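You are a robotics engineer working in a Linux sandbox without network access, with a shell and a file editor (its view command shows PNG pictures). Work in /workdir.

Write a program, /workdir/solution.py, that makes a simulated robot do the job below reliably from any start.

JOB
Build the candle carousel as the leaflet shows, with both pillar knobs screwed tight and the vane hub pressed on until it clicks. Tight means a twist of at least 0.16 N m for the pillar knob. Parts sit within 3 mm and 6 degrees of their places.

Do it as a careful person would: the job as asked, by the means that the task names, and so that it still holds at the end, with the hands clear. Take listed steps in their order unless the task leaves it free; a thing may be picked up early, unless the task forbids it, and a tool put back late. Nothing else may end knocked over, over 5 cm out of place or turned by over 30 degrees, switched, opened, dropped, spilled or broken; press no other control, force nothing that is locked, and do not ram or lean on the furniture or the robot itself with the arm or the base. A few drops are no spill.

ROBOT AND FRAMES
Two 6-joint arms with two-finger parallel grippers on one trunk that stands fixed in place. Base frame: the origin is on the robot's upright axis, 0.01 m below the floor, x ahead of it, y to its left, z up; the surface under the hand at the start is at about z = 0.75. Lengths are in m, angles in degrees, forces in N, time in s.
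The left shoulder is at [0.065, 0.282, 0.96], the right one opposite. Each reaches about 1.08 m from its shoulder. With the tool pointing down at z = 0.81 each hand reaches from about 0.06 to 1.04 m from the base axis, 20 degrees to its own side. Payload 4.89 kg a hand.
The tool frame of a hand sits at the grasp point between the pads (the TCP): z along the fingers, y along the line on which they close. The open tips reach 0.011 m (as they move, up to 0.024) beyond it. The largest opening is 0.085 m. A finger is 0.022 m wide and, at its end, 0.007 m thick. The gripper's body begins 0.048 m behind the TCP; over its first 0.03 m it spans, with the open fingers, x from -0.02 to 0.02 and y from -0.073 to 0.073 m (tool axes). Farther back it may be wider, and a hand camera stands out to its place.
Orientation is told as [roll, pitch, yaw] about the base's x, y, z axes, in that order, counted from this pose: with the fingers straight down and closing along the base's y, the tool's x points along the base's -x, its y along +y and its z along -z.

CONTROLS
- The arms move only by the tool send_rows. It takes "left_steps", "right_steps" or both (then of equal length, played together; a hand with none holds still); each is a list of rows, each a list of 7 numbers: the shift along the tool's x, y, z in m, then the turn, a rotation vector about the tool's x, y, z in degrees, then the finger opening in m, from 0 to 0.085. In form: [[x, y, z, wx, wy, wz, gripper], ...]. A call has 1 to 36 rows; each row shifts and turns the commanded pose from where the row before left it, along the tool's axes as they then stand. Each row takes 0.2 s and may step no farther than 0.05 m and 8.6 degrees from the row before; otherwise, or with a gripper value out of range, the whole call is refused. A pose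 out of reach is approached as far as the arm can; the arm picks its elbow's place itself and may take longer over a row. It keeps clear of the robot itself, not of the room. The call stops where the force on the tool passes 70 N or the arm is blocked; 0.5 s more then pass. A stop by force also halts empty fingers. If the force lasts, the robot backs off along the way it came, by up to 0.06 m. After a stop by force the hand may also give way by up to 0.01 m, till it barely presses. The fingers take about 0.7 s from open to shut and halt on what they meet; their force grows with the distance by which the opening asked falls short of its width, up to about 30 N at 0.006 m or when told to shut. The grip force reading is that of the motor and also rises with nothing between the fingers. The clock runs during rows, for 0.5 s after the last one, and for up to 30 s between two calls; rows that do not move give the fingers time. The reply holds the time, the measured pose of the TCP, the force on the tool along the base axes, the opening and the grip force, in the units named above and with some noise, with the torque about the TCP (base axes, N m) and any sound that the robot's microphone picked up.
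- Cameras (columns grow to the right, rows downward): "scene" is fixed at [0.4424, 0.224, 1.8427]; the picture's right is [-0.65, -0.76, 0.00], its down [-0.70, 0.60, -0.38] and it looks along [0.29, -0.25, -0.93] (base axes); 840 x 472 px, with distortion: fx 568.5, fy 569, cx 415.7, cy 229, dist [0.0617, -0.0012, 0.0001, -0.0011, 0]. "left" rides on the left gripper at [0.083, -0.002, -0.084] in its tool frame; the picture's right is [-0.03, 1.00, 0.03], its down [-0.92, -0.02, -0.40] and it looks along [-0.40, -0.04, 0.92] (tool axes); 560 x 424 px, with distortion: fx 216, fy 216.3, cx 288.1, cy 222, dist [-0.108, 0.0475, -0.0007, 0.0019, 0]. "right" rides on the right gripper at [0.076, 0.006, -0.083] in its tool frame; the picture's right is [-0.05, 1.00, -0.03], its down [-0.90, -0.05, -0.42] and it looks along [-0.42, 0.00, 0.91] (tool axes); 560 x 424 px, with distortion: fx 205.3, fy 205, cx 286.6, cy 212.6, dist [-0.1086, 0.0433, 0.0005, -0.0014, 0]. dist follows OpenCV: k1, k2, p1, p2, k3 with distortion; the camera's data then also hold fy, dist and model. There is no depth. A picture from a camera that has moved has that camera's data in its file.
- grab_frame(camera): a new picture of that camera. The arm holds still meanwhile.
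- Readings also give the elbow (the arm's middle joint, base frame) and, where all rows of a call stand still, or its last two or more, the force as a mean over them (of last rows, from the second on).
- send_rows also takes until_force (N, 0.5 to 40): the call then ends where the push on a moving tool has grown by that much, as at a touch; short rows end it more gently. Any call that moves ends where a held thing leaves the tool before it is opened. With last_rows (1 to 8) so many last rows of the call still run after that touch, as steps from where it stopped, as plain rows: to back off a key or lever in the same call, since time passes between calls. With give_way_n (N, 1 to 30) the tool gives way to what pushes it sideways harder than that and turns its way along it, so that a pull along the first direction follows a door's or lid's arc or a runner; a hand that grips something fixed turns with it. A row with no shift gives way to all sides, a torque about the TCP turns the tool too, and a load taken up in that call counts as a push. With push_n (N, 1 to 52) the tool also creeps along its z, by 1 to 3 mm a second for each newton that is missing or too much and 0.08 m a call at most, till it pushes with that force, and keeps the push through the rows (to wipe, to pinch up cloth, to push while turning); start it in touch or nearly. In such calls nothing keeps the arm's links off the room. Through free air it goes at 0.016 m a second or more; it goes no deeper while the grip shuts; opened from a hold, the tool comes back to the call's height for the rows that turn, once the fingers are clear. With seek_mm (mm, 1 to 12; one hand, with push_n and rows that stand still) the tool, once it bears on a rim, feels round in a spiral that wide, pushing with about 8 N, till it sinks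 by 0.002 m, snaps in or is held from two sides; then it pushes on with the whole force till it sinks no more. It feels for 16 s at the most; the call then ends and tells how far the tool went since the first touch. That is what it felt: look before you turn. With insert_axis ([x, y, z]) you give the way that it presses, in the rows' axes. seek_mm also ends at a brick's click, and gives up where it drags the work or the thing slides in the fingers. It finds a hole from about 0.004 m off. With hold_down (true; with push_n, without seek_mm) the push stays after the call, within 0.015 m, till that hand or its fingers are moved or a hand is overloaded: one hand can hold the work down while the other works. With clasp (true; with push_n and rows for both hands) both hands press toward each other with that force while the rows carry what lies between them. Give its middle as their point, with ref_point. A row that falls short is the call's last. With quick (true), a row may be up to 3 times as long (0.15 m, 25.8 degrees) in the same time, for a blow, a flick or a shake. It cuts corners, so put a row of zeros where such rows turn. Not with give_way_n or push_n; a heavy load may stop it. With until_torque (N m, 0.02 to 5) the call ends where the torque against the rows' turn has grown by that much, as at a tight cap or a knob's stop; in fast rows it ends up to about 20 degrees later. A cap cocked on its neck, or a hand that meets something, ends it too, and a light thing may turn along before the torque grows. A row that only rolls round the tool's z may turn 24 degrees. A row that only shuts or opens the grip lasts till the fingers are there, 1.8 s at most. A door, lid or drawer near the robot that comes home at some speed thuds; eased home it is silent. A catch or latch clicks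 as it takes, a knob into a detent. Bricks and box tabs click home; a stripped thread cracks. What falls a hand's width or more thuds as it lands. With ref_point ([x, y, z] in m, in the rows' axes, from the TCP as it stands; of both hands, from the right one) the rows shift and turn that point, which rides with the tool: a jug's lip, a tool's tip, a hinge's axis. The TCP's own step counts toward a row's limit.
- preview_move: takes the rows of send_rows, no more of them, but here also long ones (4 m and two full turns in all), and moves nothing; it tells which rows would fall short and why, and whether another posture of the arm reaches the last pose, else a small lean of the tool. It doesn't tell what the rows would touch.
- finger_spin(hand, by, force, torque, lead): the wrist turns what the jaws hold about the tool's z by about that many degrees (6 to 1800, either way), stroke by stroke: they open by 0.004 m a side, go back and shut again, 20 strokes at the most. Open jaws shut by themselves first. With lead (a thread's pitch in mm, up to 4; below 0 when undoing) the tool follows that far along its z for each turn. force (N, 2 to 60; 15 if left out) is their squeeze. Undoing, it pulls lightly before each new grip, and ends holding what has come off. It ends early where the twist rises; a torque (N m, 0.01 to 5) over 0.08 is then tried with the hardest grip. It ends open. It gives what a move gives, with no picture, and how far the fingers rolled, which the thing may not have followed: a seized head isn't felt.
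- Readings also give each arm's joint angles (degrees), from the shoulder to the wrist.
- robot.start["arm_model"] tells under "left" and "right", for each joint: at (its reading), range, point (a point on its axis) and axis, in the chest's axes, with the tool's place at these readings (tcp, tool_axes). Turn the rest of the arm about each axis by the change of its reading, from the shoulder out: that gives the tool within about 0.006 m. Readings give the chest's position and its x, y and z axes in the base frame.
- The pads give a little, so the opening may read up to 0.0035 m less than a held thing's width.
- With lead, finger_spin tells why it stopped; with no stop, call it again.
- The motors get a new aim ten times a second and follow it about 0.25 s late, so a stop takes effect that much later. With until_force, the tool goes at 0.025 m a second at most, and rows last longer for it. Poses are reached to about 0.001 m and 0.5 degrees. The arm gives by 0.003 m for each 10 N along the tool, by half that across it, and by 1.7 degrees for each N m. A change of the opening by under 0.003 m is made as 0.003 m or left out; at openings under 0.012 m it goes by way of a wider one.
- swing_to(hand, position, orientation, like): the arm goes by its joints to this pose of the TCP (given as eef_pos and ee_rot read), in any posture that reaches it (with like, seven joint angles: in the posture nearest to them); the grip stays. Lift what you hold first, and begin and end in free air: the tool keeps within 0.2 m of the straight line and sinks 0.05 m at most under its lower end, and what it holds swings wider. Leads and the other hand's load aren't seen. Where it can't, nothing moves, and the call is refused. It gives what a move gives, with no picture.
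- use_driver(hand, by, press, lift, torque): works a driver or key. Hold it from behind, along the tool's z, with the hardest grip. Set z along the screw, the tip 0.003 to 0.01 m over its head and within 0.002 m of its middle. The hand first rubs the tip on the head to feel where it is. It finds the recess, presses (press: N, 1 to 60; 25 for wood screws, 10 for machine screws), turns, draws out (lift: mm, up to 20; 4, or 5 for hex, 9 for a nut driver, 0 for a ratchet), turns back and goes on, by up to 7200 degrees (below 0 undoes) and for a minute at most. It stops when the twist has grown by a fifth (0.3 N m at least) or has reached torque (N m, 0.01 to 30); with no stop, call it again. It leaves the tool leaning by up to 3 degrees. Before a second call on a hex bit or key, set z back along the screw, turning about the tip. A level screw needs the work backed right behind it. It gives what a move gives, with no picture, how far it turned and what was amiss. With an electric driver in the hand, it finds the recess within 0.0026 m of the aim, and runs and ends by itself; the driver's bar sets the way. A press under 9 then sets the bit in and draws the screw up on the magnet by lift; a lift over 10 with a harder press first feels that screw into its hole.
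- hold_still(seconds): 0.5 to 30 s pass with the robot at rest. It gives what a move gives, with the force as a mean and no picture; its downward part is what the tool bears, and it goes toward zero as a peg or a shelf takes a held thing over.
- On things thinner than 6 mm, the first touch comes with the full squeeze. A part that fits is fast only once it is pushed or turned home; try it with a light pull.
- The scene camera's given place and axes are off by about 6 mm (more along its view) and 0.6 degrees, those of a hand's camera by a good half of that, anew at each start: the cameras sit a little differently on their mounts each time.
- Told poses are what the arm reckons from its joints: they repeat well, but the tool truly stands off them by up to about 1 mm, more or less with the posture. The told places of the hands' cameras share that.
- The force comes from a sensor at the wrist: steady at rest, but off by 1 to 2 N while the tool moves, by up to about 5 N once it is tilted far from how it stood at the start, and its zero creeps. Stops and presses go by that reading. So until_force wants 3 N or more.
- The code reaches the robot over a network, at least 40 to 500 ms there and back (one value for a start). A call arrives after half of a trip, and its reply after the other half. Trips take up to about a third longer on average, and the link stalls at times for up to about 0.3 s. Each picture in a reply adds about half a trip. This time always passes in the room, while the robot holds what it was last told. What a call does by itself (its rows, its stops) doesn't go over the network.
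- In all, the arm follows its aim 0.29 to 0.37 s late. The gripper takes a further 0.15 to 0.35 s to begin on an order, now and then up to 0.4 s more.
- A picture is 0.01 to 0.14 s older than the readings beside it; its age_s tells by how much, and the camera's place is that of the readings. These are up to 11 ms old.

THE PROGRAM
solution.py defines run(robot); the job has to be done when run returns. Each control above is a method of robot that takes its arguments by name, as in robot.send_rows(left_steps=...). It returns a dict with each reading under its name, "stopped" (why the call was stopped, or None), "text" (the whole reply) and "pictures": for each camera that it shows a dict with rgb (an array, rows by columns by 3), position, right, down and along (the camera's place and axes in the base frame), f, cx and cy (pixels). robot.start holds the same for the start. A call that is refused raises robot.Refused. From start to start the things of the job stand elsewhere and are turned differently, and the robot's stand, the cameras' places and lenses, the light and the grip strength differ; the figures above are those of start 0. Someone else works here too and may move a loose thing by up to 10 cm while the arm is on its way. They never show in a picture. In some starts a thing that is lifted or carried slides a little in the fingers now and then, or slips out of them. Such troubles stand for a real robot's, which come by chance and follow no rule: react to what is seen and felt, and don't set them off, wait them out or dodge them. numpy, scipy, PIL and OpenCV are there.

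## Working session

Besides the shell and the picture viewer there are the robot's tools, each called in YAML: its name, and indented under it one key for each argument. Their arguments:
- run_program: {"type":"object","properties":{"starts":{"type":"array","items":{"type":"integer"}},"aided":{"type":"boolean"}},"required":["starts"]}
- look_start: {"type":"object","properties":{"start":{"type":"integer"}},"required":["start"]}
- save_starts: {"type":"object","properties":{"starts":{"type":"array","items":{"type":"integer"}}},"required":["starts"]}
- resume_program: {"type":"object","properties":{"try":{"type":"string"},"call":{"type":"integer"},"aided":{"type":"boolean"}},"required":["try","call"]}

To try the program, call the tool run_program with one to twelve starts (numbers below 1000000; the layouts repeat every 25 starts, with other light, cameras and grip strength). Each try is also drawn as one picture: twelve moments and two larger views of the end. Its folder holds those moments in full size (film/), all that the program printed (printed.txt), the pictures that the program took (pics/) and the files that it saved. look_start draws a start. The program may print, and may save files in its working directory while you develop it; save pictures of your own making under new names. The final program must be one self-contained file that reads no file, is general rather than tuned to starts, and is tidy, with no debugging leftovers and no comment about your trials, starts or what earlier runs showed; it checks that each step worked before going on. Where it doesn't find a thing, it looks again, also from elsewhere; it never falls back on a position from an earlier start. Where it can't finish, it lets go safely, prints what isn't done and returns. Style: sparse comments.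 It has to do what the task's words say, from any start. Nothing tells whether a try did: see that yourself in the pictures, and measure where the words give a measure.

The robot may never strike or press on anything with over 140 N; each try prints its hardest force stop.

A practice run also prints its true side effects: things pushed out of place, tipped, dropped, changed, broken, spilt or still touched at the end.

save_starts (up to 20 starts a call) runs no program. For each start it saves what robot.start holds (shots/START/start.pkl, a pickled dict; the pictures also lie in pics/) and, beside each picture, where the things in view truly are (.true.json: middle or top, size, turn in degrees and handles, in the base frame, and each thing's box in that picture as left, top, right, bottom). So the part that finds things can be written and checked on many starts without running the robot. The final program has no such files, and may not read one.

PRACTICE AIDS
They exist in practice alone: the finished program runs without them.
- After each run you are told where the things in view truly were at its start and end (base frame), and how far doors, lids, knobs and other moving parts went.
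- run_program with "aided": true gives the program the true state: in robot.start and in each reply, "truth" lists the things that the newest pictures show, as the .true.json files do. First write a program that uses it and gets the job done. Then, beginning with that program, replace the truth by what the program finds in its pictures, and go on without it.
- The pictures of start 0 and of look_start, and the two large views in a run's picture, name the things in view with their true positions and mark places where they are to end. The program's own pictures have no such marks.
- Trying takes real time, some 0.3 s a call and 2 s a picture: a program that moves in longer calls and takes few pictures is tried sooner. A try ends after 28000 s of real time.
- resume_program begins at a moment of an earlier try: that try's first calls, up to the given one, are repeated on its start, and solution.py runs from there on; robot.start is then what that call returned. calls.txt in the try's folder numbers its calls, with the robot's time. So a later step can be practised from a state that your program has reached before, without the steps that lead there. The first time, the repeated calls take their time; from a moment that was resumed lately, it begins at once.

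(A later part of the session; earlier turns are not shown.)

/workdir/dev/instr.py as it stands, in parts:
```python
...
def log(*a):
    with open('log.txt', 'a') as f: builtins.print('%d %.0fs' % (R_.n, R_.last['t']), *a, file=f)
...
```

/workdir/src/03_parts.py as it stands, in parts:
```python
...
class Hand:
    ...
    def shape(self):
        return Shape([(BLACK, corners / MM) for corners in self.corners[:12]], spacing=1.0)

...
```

run_program:
  starts: [114,102]
  aided: true

```text
start 114: the program ran to its end; ended at 1032 s after 709 calls; force stops 0; side effects: whirl bridge is still touched; picture: runs/027_start114/film.png
truly, at the start (base frame, m): carousel base middle [0.831, -0.042, 0.826], turned -109.0 degrees; turntable middle [0.884, -0.435, 0.839], turned -18.0 degrees; snowman middle [0.725, -0.346, 0.778], turned -45.0 degrees; fir tree middle [0.976, -0.182, 0.778], turned -177.0 degrees; fir tree middle [0.671, -0.456, 0.778], turned -126.0 degrees; pillar middle [0.926, -0.287, 0.816], turned -66.0 degrees; pillar middle [0.903, -0.322, 0.816], turned 146.0 degrees; crossbar middle [0.636, -0.055, 0.754], turned 80.0 degrees; vane middle [0.703, 0.398, 0.754], turned 145.0 degrees; vane middle [0.679, 0.188, 0.769], turned 4.0 degrees; vane middle [0.724, 0.119, 0.754], turned -97.0 degrees; vane middle [0.975, 0.369, 0.754], turned 45.0 degrees; vane middle [0.947, 0.245, 0.754], turned -8.0 degrees; vane middle [0.945, 0.167, 0.754], turned -15.0 degrees; cream tealight middle [0.675, -0.392, 0.756], turned -68.0 degrees; cream tealight middle [0.822, -0.261, 0.756], turned 167.0 degrees
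truly, at the end (base frame, m): carousel base middle [0.787, -0.031, 0.826], turned -73.0 degrees; turntable middle [0.788, -0.03, 0.849], turned -162.0 degrees; snowman middle [0.77, -0.05, 0.83], turned 4.0 degrees; fir tree middle [0.814, -0.035, 0.83], turned 23.0 degrees; fir tree middle [0.779, -0.004, 0.83], turned 178.0 degrees; pillar middle [0.809, -0.101, 0.826], turned 77.0 degrees; pillar middle [0.766, 0.041, 0.826], turned 111.0 degrees; crossbar middle [0.788, -0.03, 0.952], turned 104.0 degrees; vane middle [0.703, 0.398, 0.754], turned 145.0 degrees; vane middle [0.679, 0.188, 0.769], turned 4.0 degrees; vane middle [0.724, 0.119, 0.754], turned -97.0 degrees; vane middle [0.975, 0.369, 0.754], turned 45.0 degrees; vane middle [0.947, 0.245, 0.754], turned -8.0 degrees; vane middle [0.945, 0.167, 0.754], turned -15.0 degrees; cream tealight middle [0.822, 0.036, 0.778], turned 54.0 degrees; cream tealight middle [0.72, 0.004, 0.778], turned 157.0 degrees
Trying again: something has been moved.
Looking for the pillar.
Trying again: something has been moved.
Looking for the pillar.
Trying again: something has been moved.
Looking for the pillar.
Trying again: something has been moved.
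Looking for the pillar.
Trying again: something has been moved.
Looking for the pillar.
Trying again: something has been moved.
Looking for the pillar.
Trying again: something has been moved.
Looking for the pillar.
Trying again: something has been moved.
Looking for the pillar.
Trying again: the crossbar does not go in.
Trying again: the crossbar does not go in.
tion.py", line 1484, in persist
    step()
    ~~~~^^
  File "solution.py", line 1473, in <lambda>
    self.persist(lambda: len(self.mounted(kind)) == KIT[kind], lambda: self.advance(kind), 14 + 6 * KIT[kind])
                                                                       ~~~~~~~~~~~~^^^^^^
  File "solution.py", line 1565, in advance
    return self.stage(thing, onward=True)
           ~~~~~~~~~~^^^^^^^^^^^^^^^^^^^^
  File "solution.py", line 1611, in stage
    raise Unfinished(f"there is no way to handle the {thing.kind}")
<run_path>.Unfinished: there is no way to handle the crossbar

start 102: the program ran to its end; ended at 706 s after 527 calls; force stops 0; side effects: none; picture: runs/027_start102/film.png
truly, at the start (base frame, m): carousel base middle [0.891, -0.053, 0.814], turned -64.0 degrees; turntable middle [1.067, -0.399, 0.815], turned 69.0 degrees; snowman middle [0.901, -0.377, 0.766], turned -177.0 degrees; fir tree middle [0.899, -0.261, 0.766], turned 158.0 degrees; fir tree middle [0.753, -0.358, 0.766], turned -54.0 degrees; pillar middle [1.011, -0.234, 0.804], turned -152.0 degrees; pillar middle [1.019, -0.295, 0.804], turned -46.0 degrees; crossbar middle [0.72, -0.005, 0.742], turned -62.0 degrees; vane middle [0.763, 0.379, 0.742], turned -79.0 degrees; vane middle [0.811, 0.231, 0.742], turned 105.0 degrees; vane middle [0.853, 0.408, 0.742], turned 39.0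 degrees; vane middle [0.907, 0.269, 0.758], turned 17.0 degrees; vane middle [0.928, 0.2, 0.758], turned 16.0 degrees; vane middle [0.948, 0.131, 0.758], turned 17.0 degrees; cream tealight middle [0.692, -0.548, 0.744], turned -98.0 degrees; cream tealight middle [0.767, -0.456, 0.744], turned 19.0 degrees
truly, at the end (base frame, m): carousel base middle [0.804, -0.009, 0.814], turned -65.0 degrees; turntable middle [0.804, -0.013, 0.837], turned 45.0 degrees; snowman middle [0.779, -0.019, 0.817], turned -162.0 degrees; fir tree middle [0.811, 0.014, 0.819], turned 53.0 degrees; fir tree middle [0.824, -0.031, 0.817], turned 81.0 degrees; pillar middle [0.773, 0.058, 0.814], turned -157.0 degrees; pillar middle [0.836, -0.076, 0.814], turned 24.0 degrees; crossbar middle [0.721, -0.129, 0.748], turned -38.0 degrees; vane middle [0.763, 0.379, 0.742], turned -79.0 degrees; vane middle [0.811, 0.231, 0.742], turned 105.0 degrees; vane middle [0.853, 0.408, 0.742], turned 39.0 degrees; vane middle [0.907, 0.269, 0.758], turned 17.0 degrees; vane middle [0.928, 0.2, 0.758], turned 16.0 degrees; vane middle [0.948, 0.131, 0.758], turned 17.0 degrees; cream tealight middle [0.829, 0.062, 0.766], turned -27.0 degrees; cream tealight middle [0.778, -0.08, 0.766], turned 89.0 degrees
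Trying again: the crossbar slipped out of the fingers.
Looking for the crossbar.
Trying again: something has been moved.
Looking for the pillar.
Trying again: something has been moved.
Looking for the pillar.
Trying again: the pillar does not go in.
^^^^^^^
  File "solution.py", line 1484, in persist
    step()
    ~~~~^^
  File "solution.py", line 1473, in <lambda>
    self.persist(lambda: len(self.mounted(kind)) == KIT[kind], lambda: self.advance(kind), 14 + 6 * KIT[kind])
                                                                       ~~~~~~~~~~~~^^^^^^
  File "solution.py", line 1580, in advance
    self.stage(loose[-1], True)
    ~~~~~~~~~~^^^^^^^^^^^^^^^^^
  File "solution.py", line 1611, in stage
    raise Unfinished(f"there is no way to handle the {thing.kind}")
<run_path>.Unfinished: there is no way to handle the crossbar
```

```bash
cd /workdir/runs/027_start114; wc log.txt; sed -E 's/ +/ /g; s/\[ /[/g; s/ \]/]/g' log.txt | head -n 95 | cut -c1-260
```

```text
  296  5885 30857 log.txt
41 85s send l {'until_force': 3} F [-0.1 -0.3 0.6] g19.9 stopped in row 13 (left hand): the force on the tool changed by as much as was asked; the commanded pose now lies on the row's lin 
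42 86s table seen 0.7469 felt 0.7476
42 86s -- ck cpu13
42 86s PICK base right [830.1 -43.2 746.7] tool [0. 0. 10.6] cost 0.0 final
45 94s confirm base True 0.67 moved [0.6 0.7 0.] err[-0.3 -0.5 -1.3] tilt 0.0/0
48 98s confirm base True 0.62 moved [0.4 0. 0.] err[0.1 -0.5 -1.3] tilt 0.0/0
53 105s opening 16.8 of 18.0
55 111s SET base [790.1 -29.7 747.6]
56 112s release at [789.6 -30. -1.1] F [-0.3 -0.2 -0.5]
59 116s confirm base True 0.53 moved [-1.7 -0.6 0.] err[-0.5 -1.3 -0.4] tilt 0.0/0
59 116s -- ck cpu14
59 116s -- ck cpu14
59 116s PICK tealight right [689.4 -129.2 747.6] tool [0. 0. 15.2] cost 1.0 final
63 121s confirm tealight True 0.79 moved [1. 0.9 0.] err[-131.6 132.7 -0.4] tilt 0.0/0
66 125s confirm tealight True 0.71 moved [0.4 0.2 0.] err[-131.3 132.8 -0.4] tilt 0.0/0
73 135s opening 37.1 of 38.0
73 135s -- ck cpu14
73 135s MOUNT tealight tool [0. -0. 42.3]
79 144s m2 base 0.73 d[0.7 0.7 0.] r[0. 0. 6.3] err[0.2 -0.6 -0.4] tilt 0.0/0 | tealight 0.70 d[0.5 0.4 -2.1] r[-0.2 2. 0.] err[-75. 167.4 47.4] tilt 2.0/0
85 149s m2 base 0.73 d[-0.2 0.1 0.] r[0. 0. -0.1] err[0. -0.5 -0.4] tilt 0.0/0 | tealight 0.67 d[-0.6 0.4 0.2] r[-0.4 -2.3 0.] err[-66.3 165.2 32.3] tilt 2.1/0
90 155s send r {'until_force': 4} F [-0.7 -1.2 1.4] g37.1 stopped in row 5 (right hand): the force on the tool changed by as much as was asked; the commanded pose now lies on the row's lin 
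93 156s m2 base 0.71 d[0.1 0. 0.] r[0. 0. 0.] err[0.2 -0.5 -0.4] tilt 0.0/0 | tealight 0.75 d[-0.3 0.3 0.5] r[-0.4 1.6 -0.] err[-65.7 164. 32.2] tilt 1.8/0
98 162s send r {'until_force': 4} F [-0.8 -0.4 0.9] g37.1 stopped in row 6 (right hand): the force on the tool changed by as much as was asked; the commanded pose now lies on the row's lin 
101 163s m2 base 0.71 d[-0.3 0. 0.] r[0. 0. 0.] err[-0.1 -0.4 -0.4] tilt 0.0/0 | tealight 0.71 d[0.2 0.2 -0.2] r[-0.4 -0.4 -0.] err[-66.6 164.7 33.6] tilt 0.6/0
106 170s send r {'until_force': 4} F [-1.1 -0.2 0.6] g37.1 stopped in row 5 (right hand): the force on the tool changed by as much as was asked; the commanded pose now lies on the row's lin 
109 171s m2 base 0.72 d[-0.1 0.1 0.] r[0. 0. 0.] err[-0.2 -0.3 -0.4] tilt 0.0/0 | tealight 0.68 d[0.1 0. -0.2] r[-0.2 -1.1 0.] err[-67. 165.9 32.8] tilt 0.9/0
114 177s send r {'until_force': 4} F [-0.7 0. 0.4] g37.1 stopped in row 7 (right hand): the force on the tool changed by as much as was asked; the commanded pose now lies on the row's lin 
115 179s send r {'until_force': 7, 'give_way_n': 2} F [-0.9 0.3 1.2] g37.1 stopped in row 4 (right hand): the force on the tool changed by as much as was asked; the commanded pose now lies on the row's lin 
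116 180s send r {'until_force': 7, 'give_way_n': 2} F [-1.1 0.1 1.3] g37.1 stopped in row 4 (right hand): the force on the tool changed by as much as was asked; the commanded pose now lies on the row's lin 
117 182s send r {'until_force': 7, 'give_way_n': 2} F [-0.7 0.1 0.8] g37.1 stopped in row 4 (right hand): the force on the tool changed by as much as was asked; the commanded pose now lies on the row's lin 
118 183s send r {'until_force': 7, 'give_way_n': 2} F [-0.5 0. 1.] g37.1 stopped in row 4 (right hand): the force on the tool changed by as much as was asked; the commanded pose now lies on the row's lin 
118 183s release at [755. -97.2 24.2] F [-0.5 0. 1.]
122 187s m2 base 0.75 d[-0.4 -0.3 0.] r[0. 0. -0.1] err[-0.6 -0.6 -0.4] tilt 0.0/0 | tealight 0.74 d[-0.1 0.2 0.9] r[-0.5 -1.4 -0.1] err[-67.1 163.9 22.5] tilt 1.5/0
122 187s confirm vane True 0.66 moved [-2.3 1.8 0.] err[-2.7 0.7 -0.] tilt 5.4/5
122 187s -- ck cpu16
122 187s PICK tealight right [717. -242.2 747.8] tool [0. 0. 0.1] cost 1.0 final
126 193s confirm tealight True 0.71 moved [1.1 0.7 0.] err[-103.9 19.5 -0.2] tilt 0.0/0
129 196s confirm tealight True 0.70 moved [0.2 0.2 0.] err[-103.6 19.7 -0.2] tilt 0.0/0
129 196s confirm snowman True 0.56 moved [0.9 1.4 0.] err[0.5 0.1 0.7] tilt 0.0/0
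133 202s opening 37.1 of 38.0
133 202s -- ck cpu16
133 202s MOUNT tealight tool [-0. -0. -11.5]
140 216s m2 base 0.70 d[-0. -0.4 0.] r[0. 0. -0.] err[-0.6 -1. -0.4] tilt 0.0/0 | tealight 0.79 d[0.2 -0.2 0.2] r[0.2 -1.8 0.] err[33.5 198.1 45.5] tilt 1.9/0
146 222s m2 base 0.72 d[-0. -0.4 0.] r[0. 0. 0.] err[-0.6 -1.3 -0.4] tilt 0.0/0 | tealight 0.81 d[-0.2 0.1 0.3] r[0. -0.1 0.] err[33.1 196.7 32.3] tilt 0.3/0
150 227s send r {'until_force': 4} F [0. -0.3 0.4] g37.1 stopped in row 7 (right hand): the force on the tool changed by as much as was asked; the commanded pose now lies on the row's lin 
151 229s send r {'until_force': 7, 'give_way_n': 2} F [0.2 -0.5 1.8] g37.1 stopped in row 5 (right hand): the force on the tool changed by as much as was asked; the commanded pose now lies on the row's lin 
152 231s release at [856.6 -63.8 22.2] F [-2.5 -0.7 6.3]
156 235s m2 base 0.71 d[-0.2 0.2 0.] r[0. 0. -0.1] err[-0.8 -1.1 -0.4] tilt 0.0/0 | tealight 0.84 d[-0.3 -0.5 -0.7] r[1.1 0.1 0.4] err[34.1 197.4 20.9] tilt 1.1/0
156 235s -- ck cpu17
156 235s PICK tealight right [821.4 -262. 747.7] tool [0. -0. -0.] cost 1.0 final
158 238s confirm tealight True 0.72 moved [1. 1. 0.] err[0.5 0. -0.3] tilt 0.0/0
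161 241s confirm tealight True 0.78 moved [0.3 -0.4 0.] err[0.7 -0.3 -0.3] tilt 0.0/0
165 247s opening 37.1 of 38.0
165 247s -- ck cpu17
165 247s MOUNT tealight tool [0. 0. -11.5]
170 253s m2 base 0.72 d[0.2 -0.2 0.] r[0. 0. -0.] err[-0.6 -1.3 -0.4] tilt 0.0/0 | tealight 0.69 d[0.8 0.1 -1.5] r[-0.3 2.4 0.] err[0. -0.5 -1.4] tilt 2.4/0
176 258s m2 base 0.74 d[-0.2 -0. 0.] r[0. 0. 0.3] err[-0.8 -1.3 -0.4] tilt 0.0/0 | tealight 0.77 d[0.4 0.1 -0.5] r[-0.2 0.3 0.] err[-0.2 -1.3 -0.6] tilt 0.6/2
180 263s send r {'until_force': 4} F [0.4 -0.4 2.1] g37.1 stopped in row 6 (right hand): the force on the tool changed by as much as was asked; the commanded pose now lies on the row's lin 
181 265s send r {'until_force': 7, 'give_way_n': 2} F [0. -0.4 2.1] g37.1 stopped in row 4 (right hand): the force on the tool changed by as much as was asked; the commanded pose now lies on the row's lin 
182 266s send r {'until_force': 7, 'give_way_n': 2} F [0.3 -0.4 2.1] g37.1 stopped in row 3 (right hand): the force on the tool changed by as much as was asked; the commanded pose now lies on the row's lin 
183 268s send r {'until_force': 7, 'give_way_n': 2} F [0.3 -0.1 2.1] g37.1 stopped in row 3 (right hand): the force on the tool changed by as much as was asked; the commanded pose now lies on the row's lin 
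184 269s send r {'until_force': 7, 'give_way_n': 2} F [0.5 -0.2 2.4] g37.1 stopped in row 3 (right hand): the force on the tool changed by as much as was asked; the commanded pose now lies on the row's lin 
184 269s release at [720.8 3.1 24.] F [0.5 -0.2 2.4]
188 273s m2 base 0.70 d[-0.3 0.2 0.] r[0. 0. -0.1] err[-1.1 -1.1 -0.4] tilt 0.0/0 | tealight 0.76 d[0.2 0.2 -0.1] r[-0. 0.4 0.1] err[-0.6 -0.6 -0.6] tilt 0.4/0
188 273s confirm vane True 0.78 moved [2.7 -2.5 0.] err[0. -1.7 -0.] tilt 5.4/5
188 273s -- ck cpu18
188 273s PICK tealight right [673.9 -393.8 747.9] tool [0. -0. -89.8] cost 1.2 final
192 280s confirm tealight True 0.78 moved [1.2 0.1 0.] err[0.2 -1.7 -0.1] tilt 0.0/0
195 283s confirm tealight True 0.80 moved [0.5 0.1 0.] err[0.7 -1.6 -0.1] tilt 0.0/0
202 293s opening 37.1 of 38.0
202 293s -- ck cpu19
202 293s MOUNT tealight tool [0. 0. 33.6]
209 307s m2 base 0.79 d[0.8 0.4 0.] r[0. 0. -0.3] err[-0.3 -0.7 -0.4] tilt 0.0/0 | tealight 0.75 d[0.2 0.5 -0.6] r[-0.7 1.1 0.] err[0.4 -0.4 0.7] tilt 1.1/1
212 309s m2 base 0.78 d[-0.2 0.1 0.] r[0. 0. 0.] err[-0.4 -0.6 -0.4] tilt 0.0/0 | tealight 0.78 d[-0.2 0.3 0.] r[-0.3 0.2 0.] err[0.4 -0.1 0.2] tilt 0.5/1
217 316s send r {'until_force': 4} F [0.5 0. 0.5] g37.1 stopped in row 6 (right hand): the force on the tool changed by as much as was asked; the commanded pose now lies on the row's lin 
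220 317s m2 base 0.79 d[0.1 -0.1 0.] r[0. 0. 0.] err[-0.4 -0.7 -0.4] tilt 0.0/0 | tealight 0.79 d[-0.4 0.1 0.4] r[0.4 -2.1 -0.] err[0.8 0.1 0.3] tilt 2.0/1
225 324s send r {'until_force': 4} F [0.3 0.5 0.7] g37.1 stopped in row 7 (right hand): the force on the tool changed by as much as was asked; the commanded pose now lies on the row's lin 
226 325s send r {'until_force': 7, 'give_way_n': 2} F [-0.2 0.9 0.7] g37.1 stopped in row 5 (right hand): the force on the tool changed by as much as was asked; the commanded pose now lies on the row's lin 
227 327s send r {'until_force': 7, 'give_way_n': 2} F [0.2 0.3 1.] g37.1 stopped in row 5 (right hand): the force on the tool changed by as much as was asked; the commanded pose now lies on the row's lin 
228 328s send r {'until_force': 7, 'give_way_n': 2} F [-0.7 -0.5 1.4] g37.1 stopped in row 3 (right hand): the force on the tool changed by as much as was asked; the commanded pose now lies on the row's lin 
229 330s send r {'until_force': 7, 'give_way_n': 2} F [-0.6 -0.6 1.6] g37.1 stopped in row 3 (right hand): the force on the tool changed by as much as was asked; the commanded pose now lies on the row's lin 
229 330s release at [823.5 38.2 24.] F [-0.6 -0.6 1.6]
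233 333s m2 base 0.80 d[-0. 0.4 0.] r[0. 0. 0.1] err[-0.4 -0.3 -0.4] tilt 0.0/0 | tealight 0.87 d[0.6 -0.7 -0.3] r[0.6 -1.4 -0.6] err[-0.4 0.5 -0.7] tilt 1.5/0
233 333s -- ck cpu19
233 333s ## Done: tealight.
233 333s -- ck cpu19
233 333s PICK turntable right [883. -436. 760.2] tool [-0. -0. -3.7] cost 0.0 final
237 340s confirm turntable True 0.78 moved [0.2 0.3 0.] err[-0.8 -0.7 0.2] tilt 0.0/0
240 344s confirm turntable True 0.75 moved [0.1 0.2 0.] err[-0.7 -0.5 0.2] tilt 0.0/0
247 353s opening 14.0 of 14.0
247 353s -- ck cpu20
247 353s MOUNT turntable tool [0. 0. 18.5]
253 360s m2 base 0.78 d[0.2 -0.9 0.] r[0. 0. 0.2] err[-0.2 -1.1 -0.4] tilt 0.0/0 | turntable 0.73 d[-1.3 -0.1 -0.3] r[0.3 -0.1 0.2] err[-0.5 -0.6 -0.] tilt 0.1/0
259 366s m2 base 0.80 d[-0. 0. 0.] r[0. 0. -0.1] err[-0.2 -1.1 -0.4] tilt 0.0/0 | turntable 0.74 d[0.1 0.4 -0.6] r[-0. -0.1 -0.1] err[-0.1 -0.4 0.7] tilt 0.2/0
264 374s send r {'until_force': 4} F [0.4 0. 0.5] g14.0 stopped in row 16 (right hand): the force on the tool changed by as much as was asked; the commanded pose now lies on the row's li 
```

View /workdir/runs/027_start114/film.png

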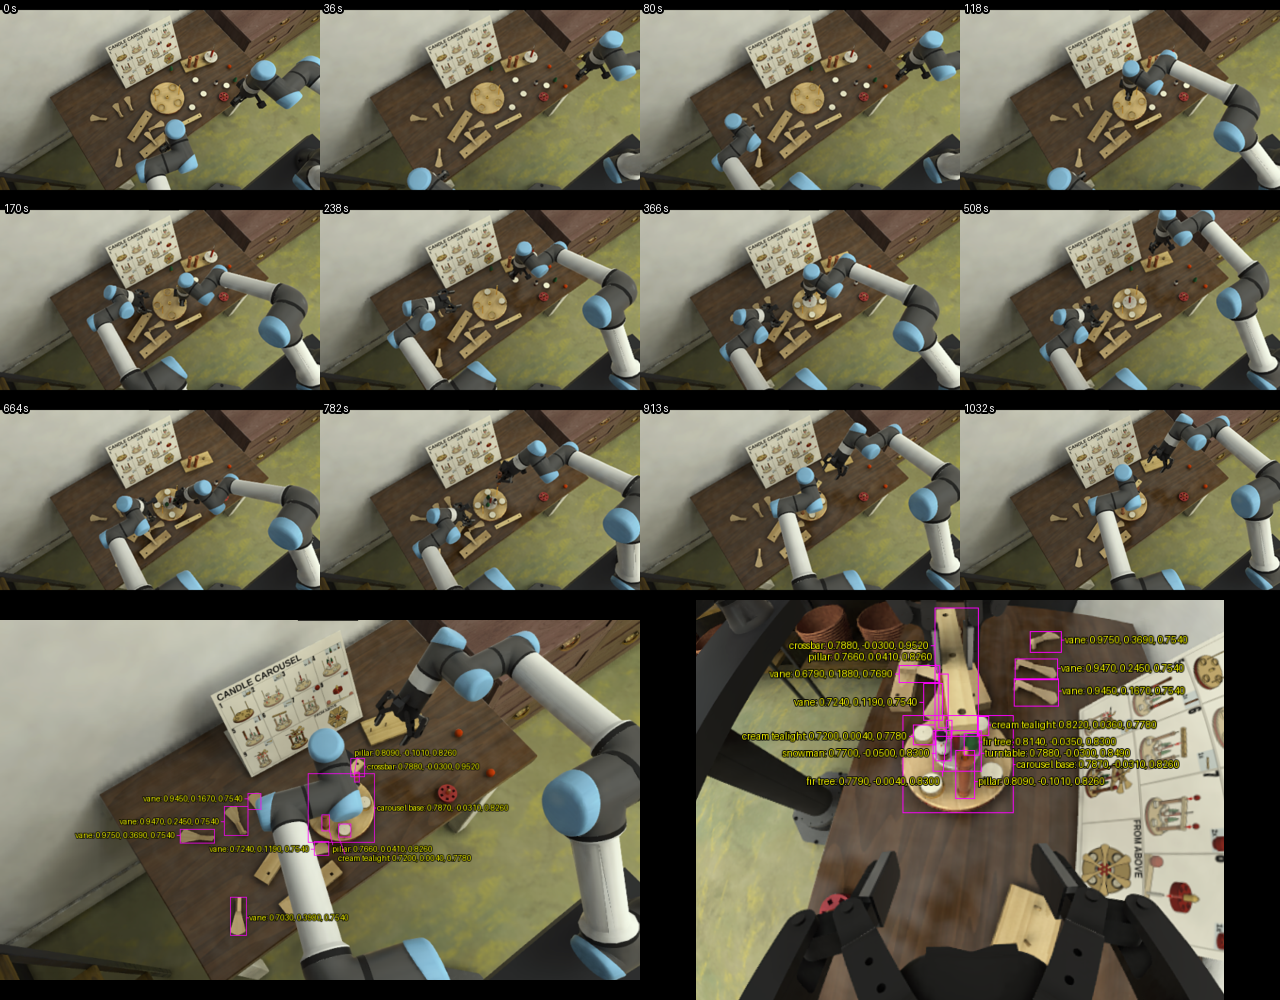

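```bash
cd /workdir; cat > dev/lg.sh <<'EOF'
#!/bin/sh
# lg.sh run from to
awk -v a=${2:-0} -v b=${3:-99999} '$1+0>=a && $1+0<=b || $1+0==0' /workdir/runs/$1/log.txt | grep -v -e '-- ck' | sed -E "s/ +/ /g; s/\[ /[/g; s/ \]/]/g; s/stopped in row ([0-9]+) \([a-z]+ hand\): the force on the tool changed.*/STOP\1/; s/'until_force': /uf/; s/, 'give_way_n': / gw/; s/-0\.( |\])/0\1/g; s/([0-9])\.( |\])/\1\2/g; s/tilt 0.0\/0//g; s/err\[[^]]*[0-9]{2}[^]]*\]( tilt [0-9.\/]*)?//g; s/([ [-])0\./\1./g; s/^([0-9]+) [0-9]+s/\1/; s/r\[0 0 (-?\.[0-4]|0)\]//g; s/ +/ /g"
EOF
sh dev/lg.sh 027_start114 264 | grep -v "confirm.*True" | sed -E 's/base \.[6-9][0-9] d[^|]*\|//' | cut -c1-230
```

```text
264 send r {uf4} F [.4 0 .5] g14.0 STOP16
264 release at [788.5 -30 22.7] F [.4 0 .5]
268 m2  turntable .81 d[.1 .3 .4] r[.4 .2 0] err[-.5 -.2 0] tilt .4/0
268 ## Done: turntable.
268 PICK tree right [975.1 -183.5 748.1] tool [0 -45 .2] cost 2.8 final
272 confirm pillar False .12 moved [0 0 0] err[-.7 -1.5 .2] 
272 ## Trying again: something has been moved.
272 ## Looking for the pillar.
281 found pillar [902.2 -323.2 759.6] [0 0 0] err[-.8 -1.2 -.4] 
281 PICK tree right [975.5 -182.5 748.1] tool [0 -45 .2] cost 2.8 final
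284 confirm pillar False .14 moved [0 0 0] err[-.8 -1.2 -.4] 
284 ## Trying again: something has been moved.
284 ## Looking for the pillar.
293 found pillar [902.4 -323 759.6] [0 0 0] err[-.6 -1 -.4] 
293 PICK tree right [974.9 -182.6 748.1] tool [0 -45 .2] cost 2.8 final
296 confirm pillar False .15 moved [0 0 0] err[-.6 -1 -.4] 
296 ## Trying again: something has been moved.
296 ## Looking for the pillar.
305 found pillar [902.4 -322.9 759.6] [0 0 0] err[-.6 -.9 -.4] 
305 PICK tree right [975.4 -182.6 748.1] tool [0 -45 .2] cost 2.8 final
308 confirm pillar False .18 moved [0 0 0] err[-.6 -.9 -.4] 
308 ## Trying again: something has been moved.
308 ## Looking for the pillar.
317 found pillar [902.3 -323.5 759.6] [0 0 0] err[-.7 -1.5 -.4] 
317 PICK tree right [975.1 -182.4 748.1] tool [0 -45 .2] cost 2.8 final
320 confirm pillar False .16 moved [0 0 0] err[-.7 -1.5 -.4] 
320 ## Trying again: something has been moved.
320 ## Looking for the pillar.
329 found pillar [902.5 -323.4 759.6] [0 0 0] err[-.5 -1.4 -.4] 
329 PICK tree right [974.7 -182.5 748.1] tool [0 -45 .2] cost 2.8 final
332 confirm pillar False .16 moved [0 0 0] err[-.5 -1.4 -.4] 
332 ## Trying again: something has been moved.
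332 ## Looking for the pillar.
341 found pillar [902.2 -323.2 759.6] [0 0 0] err[-.8 -1.2 -.4] 
341 PICK tree right [975.1 -182.6 748.1] tool [0 -45 .2] cost 2.8 final
344 confirm pillar False .13 moved [0 0 0] err[-.8 -1.2 -.4] 
344 ## Trying again: something has been moved.
344 ## Looking for the pillar.
353 found pillar [902.6 -323.5 759.6] [0 0 0] err[-.4 -1.5 -.4] 
353 PICK tree right [975.4 -182.6 748.1] tool [0 -45 .2] cost 2.8 final
356 confirm pillar False .16 moved [0 0 0] err[-.4 -1.5 -.4] 
356 ## Trying again: something has been moved.
356 ## Looking for the pillar.
365 found pillar [902.8 -323.2 759.6] [0 0 0] err[-.2 -1.2 -.4] 
365 PICK tree right [974.8 -182.5 748.1] tool [0 -45 .2] cost 2.8 final
378 opening 24.1 of 24.8
378 MOUNT tree tool [-.4 -44.7 3.8]
384 m2  turntable .75 d[0 0 0] r[-.4 0 1] err[-.4 -.1 -.4] tilt .2/0 | tree .82 d[1.2 -.3 2.4] r[.7 1.1 -.7] err[.5 -.4 -.2] tilt 1.9/1
390 m2  turntable .74 d[0 0 0] r[.1 .1 -.2] err[-.3 -.6 -.4] tilt .3/0 | tree .77 d[-.5 .2 -.1] r[0 -.4 -.1] err[.4 -.5 -.2] tilt .8/1
395 send r {uf4} F [.2 1.5 -.5] g24.1 STOP12
395 release at [763.2 -17.5 51.2] F [.2 1.5 -.5]
399 m2  turntable .77 d[0 0 0] r[-1.8 1.3 -.6] err[.1 -.2 -.5] tilt 2.3/3 | tree .80 d[-.2 -.6 .9] r[-.3 .1 .8] err[.8 .1 .4] tilt 2.5/3
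399 TURN turntable -60
408 m1  turntable .79 d[0 0 0] r[.3 0 5.5] err[.9 -.7 -.5] tilt 2.0/3
408 PICK tree right [670 -457.3 748.4] tool [0 -25 -14.9] cost 1.8 final
422 opening 24.1 of 24.8
422 MOUNT tree tool [-2 -25.9 40.8]
428 m2  turntable .72 d[0 0 0] r[-.3 -.2 2.6] err[1 -.5 -.5] tilt 2.2/3 | tree .67 d[-.1 .3 1.8] r[.6 .7 -.3] err[.6 -.3 .5] tilt 2.5/2
434 m2  turntable .73 d[0 0 0] r[.1 .2 -.1] err[.8 .1 -.5] tilt 2.2/3 | tree .70 d[-.2 .1 0] r[.1 -.2 0] err[-.4 -.7 .7] tilt 2.7/2
439 send r {uf4} F [-1.2 .9 -.7] g24.1 STOP12
439 release at [767.2 -47.1 51.5] F [-1.2 .9 -.7]
443 m2  turntable .73 d[0 0 0] r[-.7 -.3 0] err[-.2 -.3 -.5] tilt 2.7/3 | tree .76 d[0 .7 1] r[.3 -.4 -.2] err[.5 .4 .6] tilt 3.2/3
443 ## Done: tree.
443 TURN turntable -140
453 m1  turntable .76 d[0 0 0] r[3.7 .7 15.8] err[.5 -.8 -.5] tilt 1.8/2
453 PICK snowman right [725.5 -345.9 748.7] tool [0 -25 -.1] cost .8 final
465 opening 23.1 of 24.2
465 MOUNT snowman tool [-1.3 -23.6 38.7]
471 m2  turntable .78 d[0 0 0] r[-.1 -.5 7.4] err[.7 -.7 -.5] tilt 1.3/2 | snowman .67 d[-.2 0 2.7] r[1.1 2 -.5] err[.9 -.8 -.2] tilt 4.0/3
476 m2  turntable .76 d[0 0 0] r[.1 .1 .8] err[.8 -.3 -.5] tilt 1.4/2 | snowman .67 d[-.6 .2 0] r[0 -.5 -.1] err[.4 -.1 .3] tilt .5/1
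481 send r {uf4} F [-.8 .8 0] g23.1 STOP7
484 m2  turntable .78 d[0 0 0] r[-1.3 0 4.7] err[.7 .4 -.5] tilt 1.4/2 | snowman .68 d[.3 .2 0] r[-.3 .5 .1] err[0 .5 .6] tilt 1.2/0
487 send r {uf4} F [-1.8 .3 -.2] g23.1 STOP12
487 release at [767.7 -50.7 51.5] F [-1.8 .3 -.2]
491 m2  turntable .76 d[0 0 0] r[-1.8 -1.3 -2.1] err[-.1 .1 -.5] tilt 2.5/3 | snowman .66 d[-1.4 0 .6] r[-.5 .1 -.5] err[.7 1 .1] tilt 2.4/3
491 ## Done: snowman.
491 PICK pillar right [925.5 -288.1 760.2] tool [0 -35 -75.3] cost 2.0 final
503 opening 20.3 of 21.0
503 MOUNT pillar tool [0 -35 63.2]
509 m2  pillar .67 d[-.3 .5 -1.6] r[-.3 .1 .1] err[1.1 .6 -.1] tilt .6/0
515 m2  pillar .57 d[.3 .4 -2.2] r[-.3 1.9 .1] err[.6 .3 1.3] tilt 1.4/1
520 send r {uf4} F [-.5 1.5 .3] g20.3 STOP5
523 m2  pillar .66 d[-.3 .1 1.7] r[-.2 -.1 0] err[1.3 1.4 .2] tilt .9/3
527 send r {uf4} F [-.5 2.1 -1] g20.3 STOP14
528 send r {uf7 gw2} F [-1.5 2 -1.9] g20.3 STOP6
530 release at [809.8 -99.8 22.7] F [-1.5 1.5 5]
534 m2  pillar .64 d[.9 -.6 .6] r[.2 .3 .3] err[-.3 -.1 .2] tilt .4/0
534 PICK pillar right [902.8 -323.2 759.6] tool [0 -35 0] cost 1.5 final
545 opening 20.3 of 21.0
545 MOUNT pillar tool [0 -35 -43.3]
552 m2  pillar .68 d[-.5 -.1 -4.2] r[.3 2.5 -.2] err[1.3 -.7 -.2] tilt 2.7/0
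558 m2  pillar .67 d[-.1 -.1 -.4] r[.2 -.4 -.1] err[1 -1 .2] tilt .5/2
563 send r {uf4} F [.3 .7 .5] g20.3 STOP10
565 release at [766.4 39.6 22.2] F [.3 -.1 6.7]
569 m2  pillar .68 d[-.2 -.5 -.2] r[.4 .2 .1] err[.2 -1.2 -.7] tilt .5/0
569 ## Done: pillar.
569 PICK crossbar left [635.6 -56.4 747.1] tool [0 -12 -99.5] cost 2.3 final
585 opening 24.1 of 24.4
585 MOUNT crossbar tool [0 -12 -72.8]
590 m2  turntable .72 d[0 0 0] r[1.1 -.5 -.1] err[1.3 -.6 -.5] tilt 1.5/3 | crossbar .80 d[-1.4 -.3 -2.2] r[-.3 -.6 .1] err[.4 -1.2 -.4] tilt 1.1/1
596 m2  turntable .78 d[0 0 0] r[.4 -.6 1.3] err[1.7 -1.5 -.5] tilt 1.6/3 | crossbar .80 d[-.5 .1 -.2] r[-.5 -.1 .1] err[.2 -1.7 .1] tilt .6/1
601 send l {uf4} F [-.6 -.3 .4] g24.1 STOP5
604 m2  turntable .74 d[0 0 0] r[.1 0 -.2] err[1.9 -1.5 -.5] tilt 1.5/3 | crossbar .82 d[.2 .1 0] r[-.6 0 .1] err[.3 -.9 .4] tilt 1.2/1
609 send l {uf4} F [.2 -.3 .1] g24.1 STOP5
612 m2  turntable .75 d[0 0 0] r[-1.4 .9 1.2] err[-.2 -1 -.5] tilt 2.3/3 | crossbar .76 d[-.2 .1 -.2] r[-.9 0 .2] err[.3 -1.3 .5] tilt 1.2/2
619 m2  turntable .70 d[0 0 0] r[.4 .7 1.5] err[-1 -.7 -.5] tilt 1.9/2 | crossbar .76 d[-.1 .1 0] r[-.1 0 0] err[-.2 -1 .6] tilt .5/2
622 m2  turntable .66 d[0 0 0] r[1.8 -.2 -.3] err[-.6 -1.2 -.4] tilt .1/1 | crossbar .81 d[.1 -.1 .3] r[.6 0 -.1] err[.5 -1.4 .3] tilt .6/3
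627 send l {uf4} F [-.2 -.2 .4] g24.1 STOP6
630 m2  turntable .68 d[0 0 0] r[.1 -.3 .5] err[-.4 -.8 -.4] tilt .2/0 | crossbar .81 d[-.1 0 -.2] r[.5 -.1 -.2] err[.3 -1.7 .1] tilt .5/2
632 send l {uf4} F [.3 -.3 .1] g24.1 STOP6
635 m2  turntable .71 d[0 0 0] r[-.1 -.1 1.5] err[-.2 -1.7 -.4] tilt .3/0 | crossbar .81 d[.1 -.1 .1] r[.3 0 -.1] err[.2 -.9 -.2] tilt .2/1
637 send l {uf4} F [.1 -.4 .8] g24.1 STOP6
640 m2  turntable .72 d[0 0 0] r[.1 .2 3.1] err[-.3 -1.5 -.4] tilt .1/1 | crossbar .79 d[0 0 0] r[.1 -.1 0] err[.5 -1 -.2] tilt .3/1
645 send l {uf4} F [.2 -.4 .7] g24.1 STOP5
647 ## Trying again: the crossbar does not go in.
647 MOUNT crossbar tool [-.9 -11.1 -75.9]
653 m2  turntable .68 d[0 0 0] r[.3 -.9 -.5] err[.3 -1.5 -.5] tilt 1.0/0 | crossbar .83 d[-.1 0 .2] r[.2 .1 .1] err[-.2 -1.4 .2] tilt .2/1
659 m2  turntable .68 d[0 0 0] r[-.2 -.1 -1] err[.3 -1.7 -.5] tilt 1.1/0 | crossbar .82 d[.4 -.1 -.4] r[-.6 0 .1] err[-.3 -.7 .1] tilt 1.1/1
664 send l {uf4} F [-.2 -.3 .1] g24.1 STOP5
667 m2  turntable .68 d[0 0 0] r[.3 1.2 1.2] err[-1 -1 -.4] tilt .4/0 | crossbar .79 d[0 .1 .1] r[-.5 0 .1] err[-.4 -1.2 0] tilt .8/1
674 m2  turntable .72 d[0 0 0] r[0 -.2 2.8] err[-.7 -1.2 -.4] tilt .4/0 | crossbar .74 d[0 -.1 .3] r[-.1 0 0] err[.2 -1 -.1] tilt .7/2
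680 m2  turntable .72 d[0 0 0] r[-.4 -.1 1.5] err[-.3 -.6 -.4] tilt .2/0 | crossbar .77 d[-.1 .1 0] r[-.7 -.2 .1] err[.4 -.8 0] tilt 1.3/2
685 send l {uf4} F [.1 -.5 .5] g24.1 STOP6
688 m2  turntable .68 d[0 0 0] r[.2 0 .9] err[-1.2 -1.7 -.4] tilt .3/0 | crossbar .81 d[-.1 0 -.2] r[.5 -.2 0] err[-.3 -1 -.2] tilt .4/2
691 send l {uf4} F [.6 -.2 .5] g24.1 STOP5
694 m2  turntable .67 d[0 0 0] r[-.4 .1 -2.3] err[-.7 -.6 -.4] tilt .3/1 | crossbar .80 d[.1 .1 .3] r[.2 -.1 -.1] err[-.3 -1.3 -.3] tilt .4/2
699 send l {uf4} F [-.3 -.2 .1] g24.1 STOP6
702 m2  turntable .71 d[0 0 0] r[-.4 -.1 -.1] err[-.2 -.8 -.4] tilt .6/1 | crossbar .82 d[0 0 -.1] r[.2 0 -.1] err[-.1 -.9 .5] tilt .7/2
707 send l {uf4} F [-.1 .2 .6] g24.1 STOP5
709 ## Trying again: the crossbar does not go in.
709 Traceback (most recent call last):
 File "solution.py", line 1935, in run
 try: run_(R_)
 ~~~~^^^^
 File "solution.py", line 1825, in run
 Builder(robot).build()
 ~~~~~~~~~~~~~~~~~~~~^^
 File "solution.py", line 1473, in build
 self.persist(lambda: len(self.mounted(kind)) == KIT[kind], lambda: self.advance(kind), 14 + 6 * KIT[kind])
 ~~~~~~~~~~~~^^^^^^^^^^^^^^^^^^^^^^^^^^^^^^^^^^^^^^^^^^^^^^^^^^^^^^^^^^^^^^^^^^^^^^^^^^^^^^^^^^^^^^^^^^^^^^
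 File "solution.py", line 1484, in persist
 step()
 ~~~~^^
 File "solution.py", line 1473, in <lambda>
 self.persist(lambda: len(self.mounted(kind)) == KIT[kind], lambda: self.advance(kind), 14 + 6 * KIT[kind])
 ~~~~~~~~~~~~^^^^^^
 File "solution.py", line 1565, in advance
 return self.stage(thing, onward=True)
 ~~~~~~~~~~^^^^^^^^^^^^^^^^^^^^
 File "solution.py", line 1611, in stage
 raise Unfinished(f"there is no way to handle the {thing.kind}")
<run_path>.Unfinished: there is no way to handle the crossbar

709 END cpu79
```

```bash
cd /workdir; cat > dev/ov.py <<'EOF'
import sys,glob,cv2,numpy as np
r=sys.argv[1]; ims=[]
for n in sys.argv[2:]:
    if '_' in n: r=n; continue
    for f in sorted(glob.glob(f'/workdir/runs/{r}/ov/{int(n):04d}_*')):
        im=cv2.imread(f); ims+=[im[:,i:i+380] for i in range(0,im.shape[1],380)]
c=min(4,len(ims))
while len(ims)%c: ims.append(ims[0]*0)
cv2.imwrite('/workdir/tmp/a.png',np.vstack([np.hstack(ims[i:i+c]) for i in range(0,len(ims),c)]))
EOF
python3 dev/ov.py 027_start114 590 596 220 272; sh dev/lg.sh 027_start102 0 | grep -v "confirm.*True" | sed -E 's/base \.[6-9][0-9] d[^|]*\|//' | cut -c1-200 | grep -v -e "^ " -e Done -e opening | awk '!/ m2 / || /crossbar|pillar/'
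```

```text
41 send l {uf3} F [0 -.2 .3] g20.5 STOP13
42 table seen .7358 felt .7363
42 PICK crossbar left [719.7 -5.4 736.2] tool [0 -12 -62.3] cost 1.7 final
52 SET crossbar [723.1 -128.6 736.3]
54 send l {} F [.5 -1.1 .1] g0.0 stopped in row 4 (left hand): the held thing left the tool; the commanded pose is now the measured one 
54 ## Trying again: the crossbar slipped out of the fingers.
54 ## Looking for the crossbar.
64 found crossbar [717 -134.2 747.4] [87.4 .1 142.1] err[-.3 -.5 -.3] tilt 87.4/90
64 PICK base right [891.1 -53.6 735.7] tool [0 -12 -19.1] cost .2 final
80 SET base [803.1 -8.6 736.3]
81 release at [802.9 -8.9 -.5] F [.2 -.6 -3.8]
84 PICK tealight right [690.8 -305 736.3] tool [0 0 0] cost 1.0 final
98 MOUNT tealight tool [0 0 -4.3]
112 send r {uf4} F [.1 -.8 .4] g37.2 STOP9
112 release at [732.6 14.8 22.4] F [.1 -.8 .4]
116 PICK tealight right [766.6 -456.3 736.3] tool [0 0 -15] cost 1.0 final
130 MOUNT tealight tool [0 0 56]
142 send r {uf4} F [-.6 -.7 .6] g37.2 STOP9
142 release at [778.9 -79.6 23.5] F [-.6 -.7 .6]
146 PICK tealight right [879.6 -515.3 736.3] tool [0 0 -14.9] cost 1.5 final
159 MOUNT tealight tool [0 0 -4]
173 send r {uf4} F [.4 -.3 1.4] g37.2 STOP8
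174 send r {uf7 gw2} F [.6 -.1 1.3] g37.2 STOP5
175 send r {uf7 gw2} F [-.3 -.9 1.8] g37.2 STOP5
175 release at [875.5 -34.8 22.3] F [-.3 -.9 1.8]
179 PICK tealight right [692 -548.5 736.4] tool [0 0 -30.2] cost 1.8 final
191 MOUNT tealight tool [0 0 40.8]
206 send r {uf4} F [-.6 -.1 .3] g36.9 STOP6
214 send r {uf4} F [0 -.2 .3] g36.9 STOP6
220 send r {uf4} F [-.4 -.5 .8] g36.9 STOP9
220 release at [828.2 63.9 23.2] F [-.4 -.5 .8]
224 PICK turntable right [1067.2 -400.3 736.6] tool [0 -35 -6.1] cost .6 final
231 confirm pillar False .20 moved [0 0 0] err[-.6 -.4 .6] 
231 ## Trying again: something has been moved.
231 ## Looking for the pillar.
240 found pillar [1019.6 -296 748.3] [0 0 0] err[.6 -1 .3] 
240 PICK turntable right [1067.2 -398.9 736.6] tool [0 -35 -6.1] cost .6 final
245 confirm pillar False .18 moved [0 0 0] err[1.3 1.5 .3] 
245 ## Trying again: something has been moved.
245 ## Looking for the pillar.
254 found pillar [1019.5 -295.9 748.3] [0 0 0] err[.5 -.9 .3] 
254 PICK turntable right [1067.2 -398.9 736.6] tool [0 -35 -6.1] cost .6 final
266 MOUNT turntable tool [0 -35 26]
283 send r {uf4} F [-.6 .1 1] g13.9 STOP16
283 release at [803.8 -9 22.6] F [-.6 .1 1]
287 TURN turntable 60
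296 m1  turntable .83 d[0 0 0] r[-.5 -.3 -1.3] err[-.5 -.1 .3] tilt .5/0
296 PICK tree right [898.4 -261.9 736.6] tool [0 -25 0] cost 1.8 final
308 MOUNT tree tool [-.5 -25 10.5]
325 send r {uf4} F [-1 .3 1.4] g23.9 STOP11
325 release at [776.6 -14.4 51] F [-1 .3 1.4]
329 TURN turntable 120
338 m1  turntable .81 d[0 0 0] r[-1.1 2.2 .3] err[0 -.2 .2] tilt 2.0/3
338 PICK tree right [752.9 -358.4 736.7] tool [0 -25 .1] cost 1.8 final
351 MOUNT tree tool [2.1 -25.8 11]
368 send r {uf4} F [.4 .2 .7] g23.6 STOP11
368 release at [776.7 -16.8 51.6] F [.4 .2 .7]
372 TURN turntable 120
381 m1  turntable .78 d[0 0 0] r[-2.5 .3 -2] err[.3 -.5 .2] tilt 2.0/2
381 PICK snowman right [900.3 -378.1 736.7] tool [0 -25 -.3] cost .7 final
395 MOUNT snowman tool [1.8 -23.8 10.2]
412 send r {uf4} F [-.6 .1 1.6] g22.3 STOP11
412 release at [777.8 -16.5 52] F [-.6 .1 1.6]
416 PICK pillar right [1010.8 -234.9 748.6] tool [0 -35 -14.8] cost 1.4 final
428 MOUNT pillar tool [0 -35 11]
434 m2  pillar .72 d[.9 -.3 1] r[.3 2.4 -.2] err[1.9 .7 .5] tilt 2.2/0
437 m2  pillar .64 d[.8 .2 -1.6] r[-.1 2.2 0] err[3.2 .8 1] tilt 2.3/2
442 send r {uf4} F [-1 .3 .9] g20.8 STOP4
445 m2  pillar .64 d[.5 .4 -.3] r[-.2 .8 .1] err[3.1 .9 1.6] tilt .8/5
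448 send r {uf4} F [-1.3 -.3 1.4] g20.8 STOP5
451 m2  pillar .63 d[-.2 .1 .1] r[-.1 -.4 .1] err[2.8 .4 1] tilt .5/5
456 send r {uf4} F [-1.4 .2 1.1] g20.8 STOP5
459 m2  pillar .66 d[.3 .1 -.3] r[0 .5 .1] err[3.1 .8 1.2] tilt .7/5
464 send r {uf4} F [-1.2 -.5 1.1] g20.8 STOP4
466 ## Trying again: the pillar does not go in.
466 MOUNT pillar tool [-.1 -40.5 -18.9]
472 m2  pillar .74 d[.3 -.3 1] r[.3 -2.6 -.2] err[1.7 -.5 .9] tilt 2.8/5
478 m2  pillar .61 d[-1 .2 0] r[0 -2 -.1] err[.3 .4 1.1] tilt 2.2/3
485 release at [770.7 58.2 22.3] F [-.6 -.5 4.5]
489 m2  pillar .68 d[-.5 -.3 .1] r[-.1 -.3 .3] err[-.3 0 .4] tilt .3/0
489 PICK pillar right [1019.8 -294.2 748.3] tool [0 -35 0] cost 1.5 final
503 MOUNT pillar tool [0 -35 71]
508 m2  pillar .58 d[-1.6 .3 -3.7] r[-.1 2.2 .1] err[.4 1.2 .6] tilt 2.0/0
514 m2  pillar .62 d[.6 -.1 .6] r[.2 .4 -.2] err[.3 2.3 .7] tilt .8/3
519 send r {uf4} F [-1.7 -.3 1.5] g20.8 STOP11
520 send r {uf7 gw2} F [-2 -.6 2] g20.8 STOP3
521 send r {uf7 gw2} F [-1.7 -.4 2] g20.8 STOP3
523 send r {uf7 gw2} F [-2.1 -.9 6.8] g20.8 
523 release at [836.2 -75.1 22] F [-2.1 -.9 6.8]
527 m2  pillar .67 d[-.5 .9 .3] r[0 -.5 -1.2] err[.1 .8 .6] tilt .5/0
527 Traceback (most recent call last):
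<run_path>.Unfinished: there is no way to handle the crossbar

527 END cpu46
```

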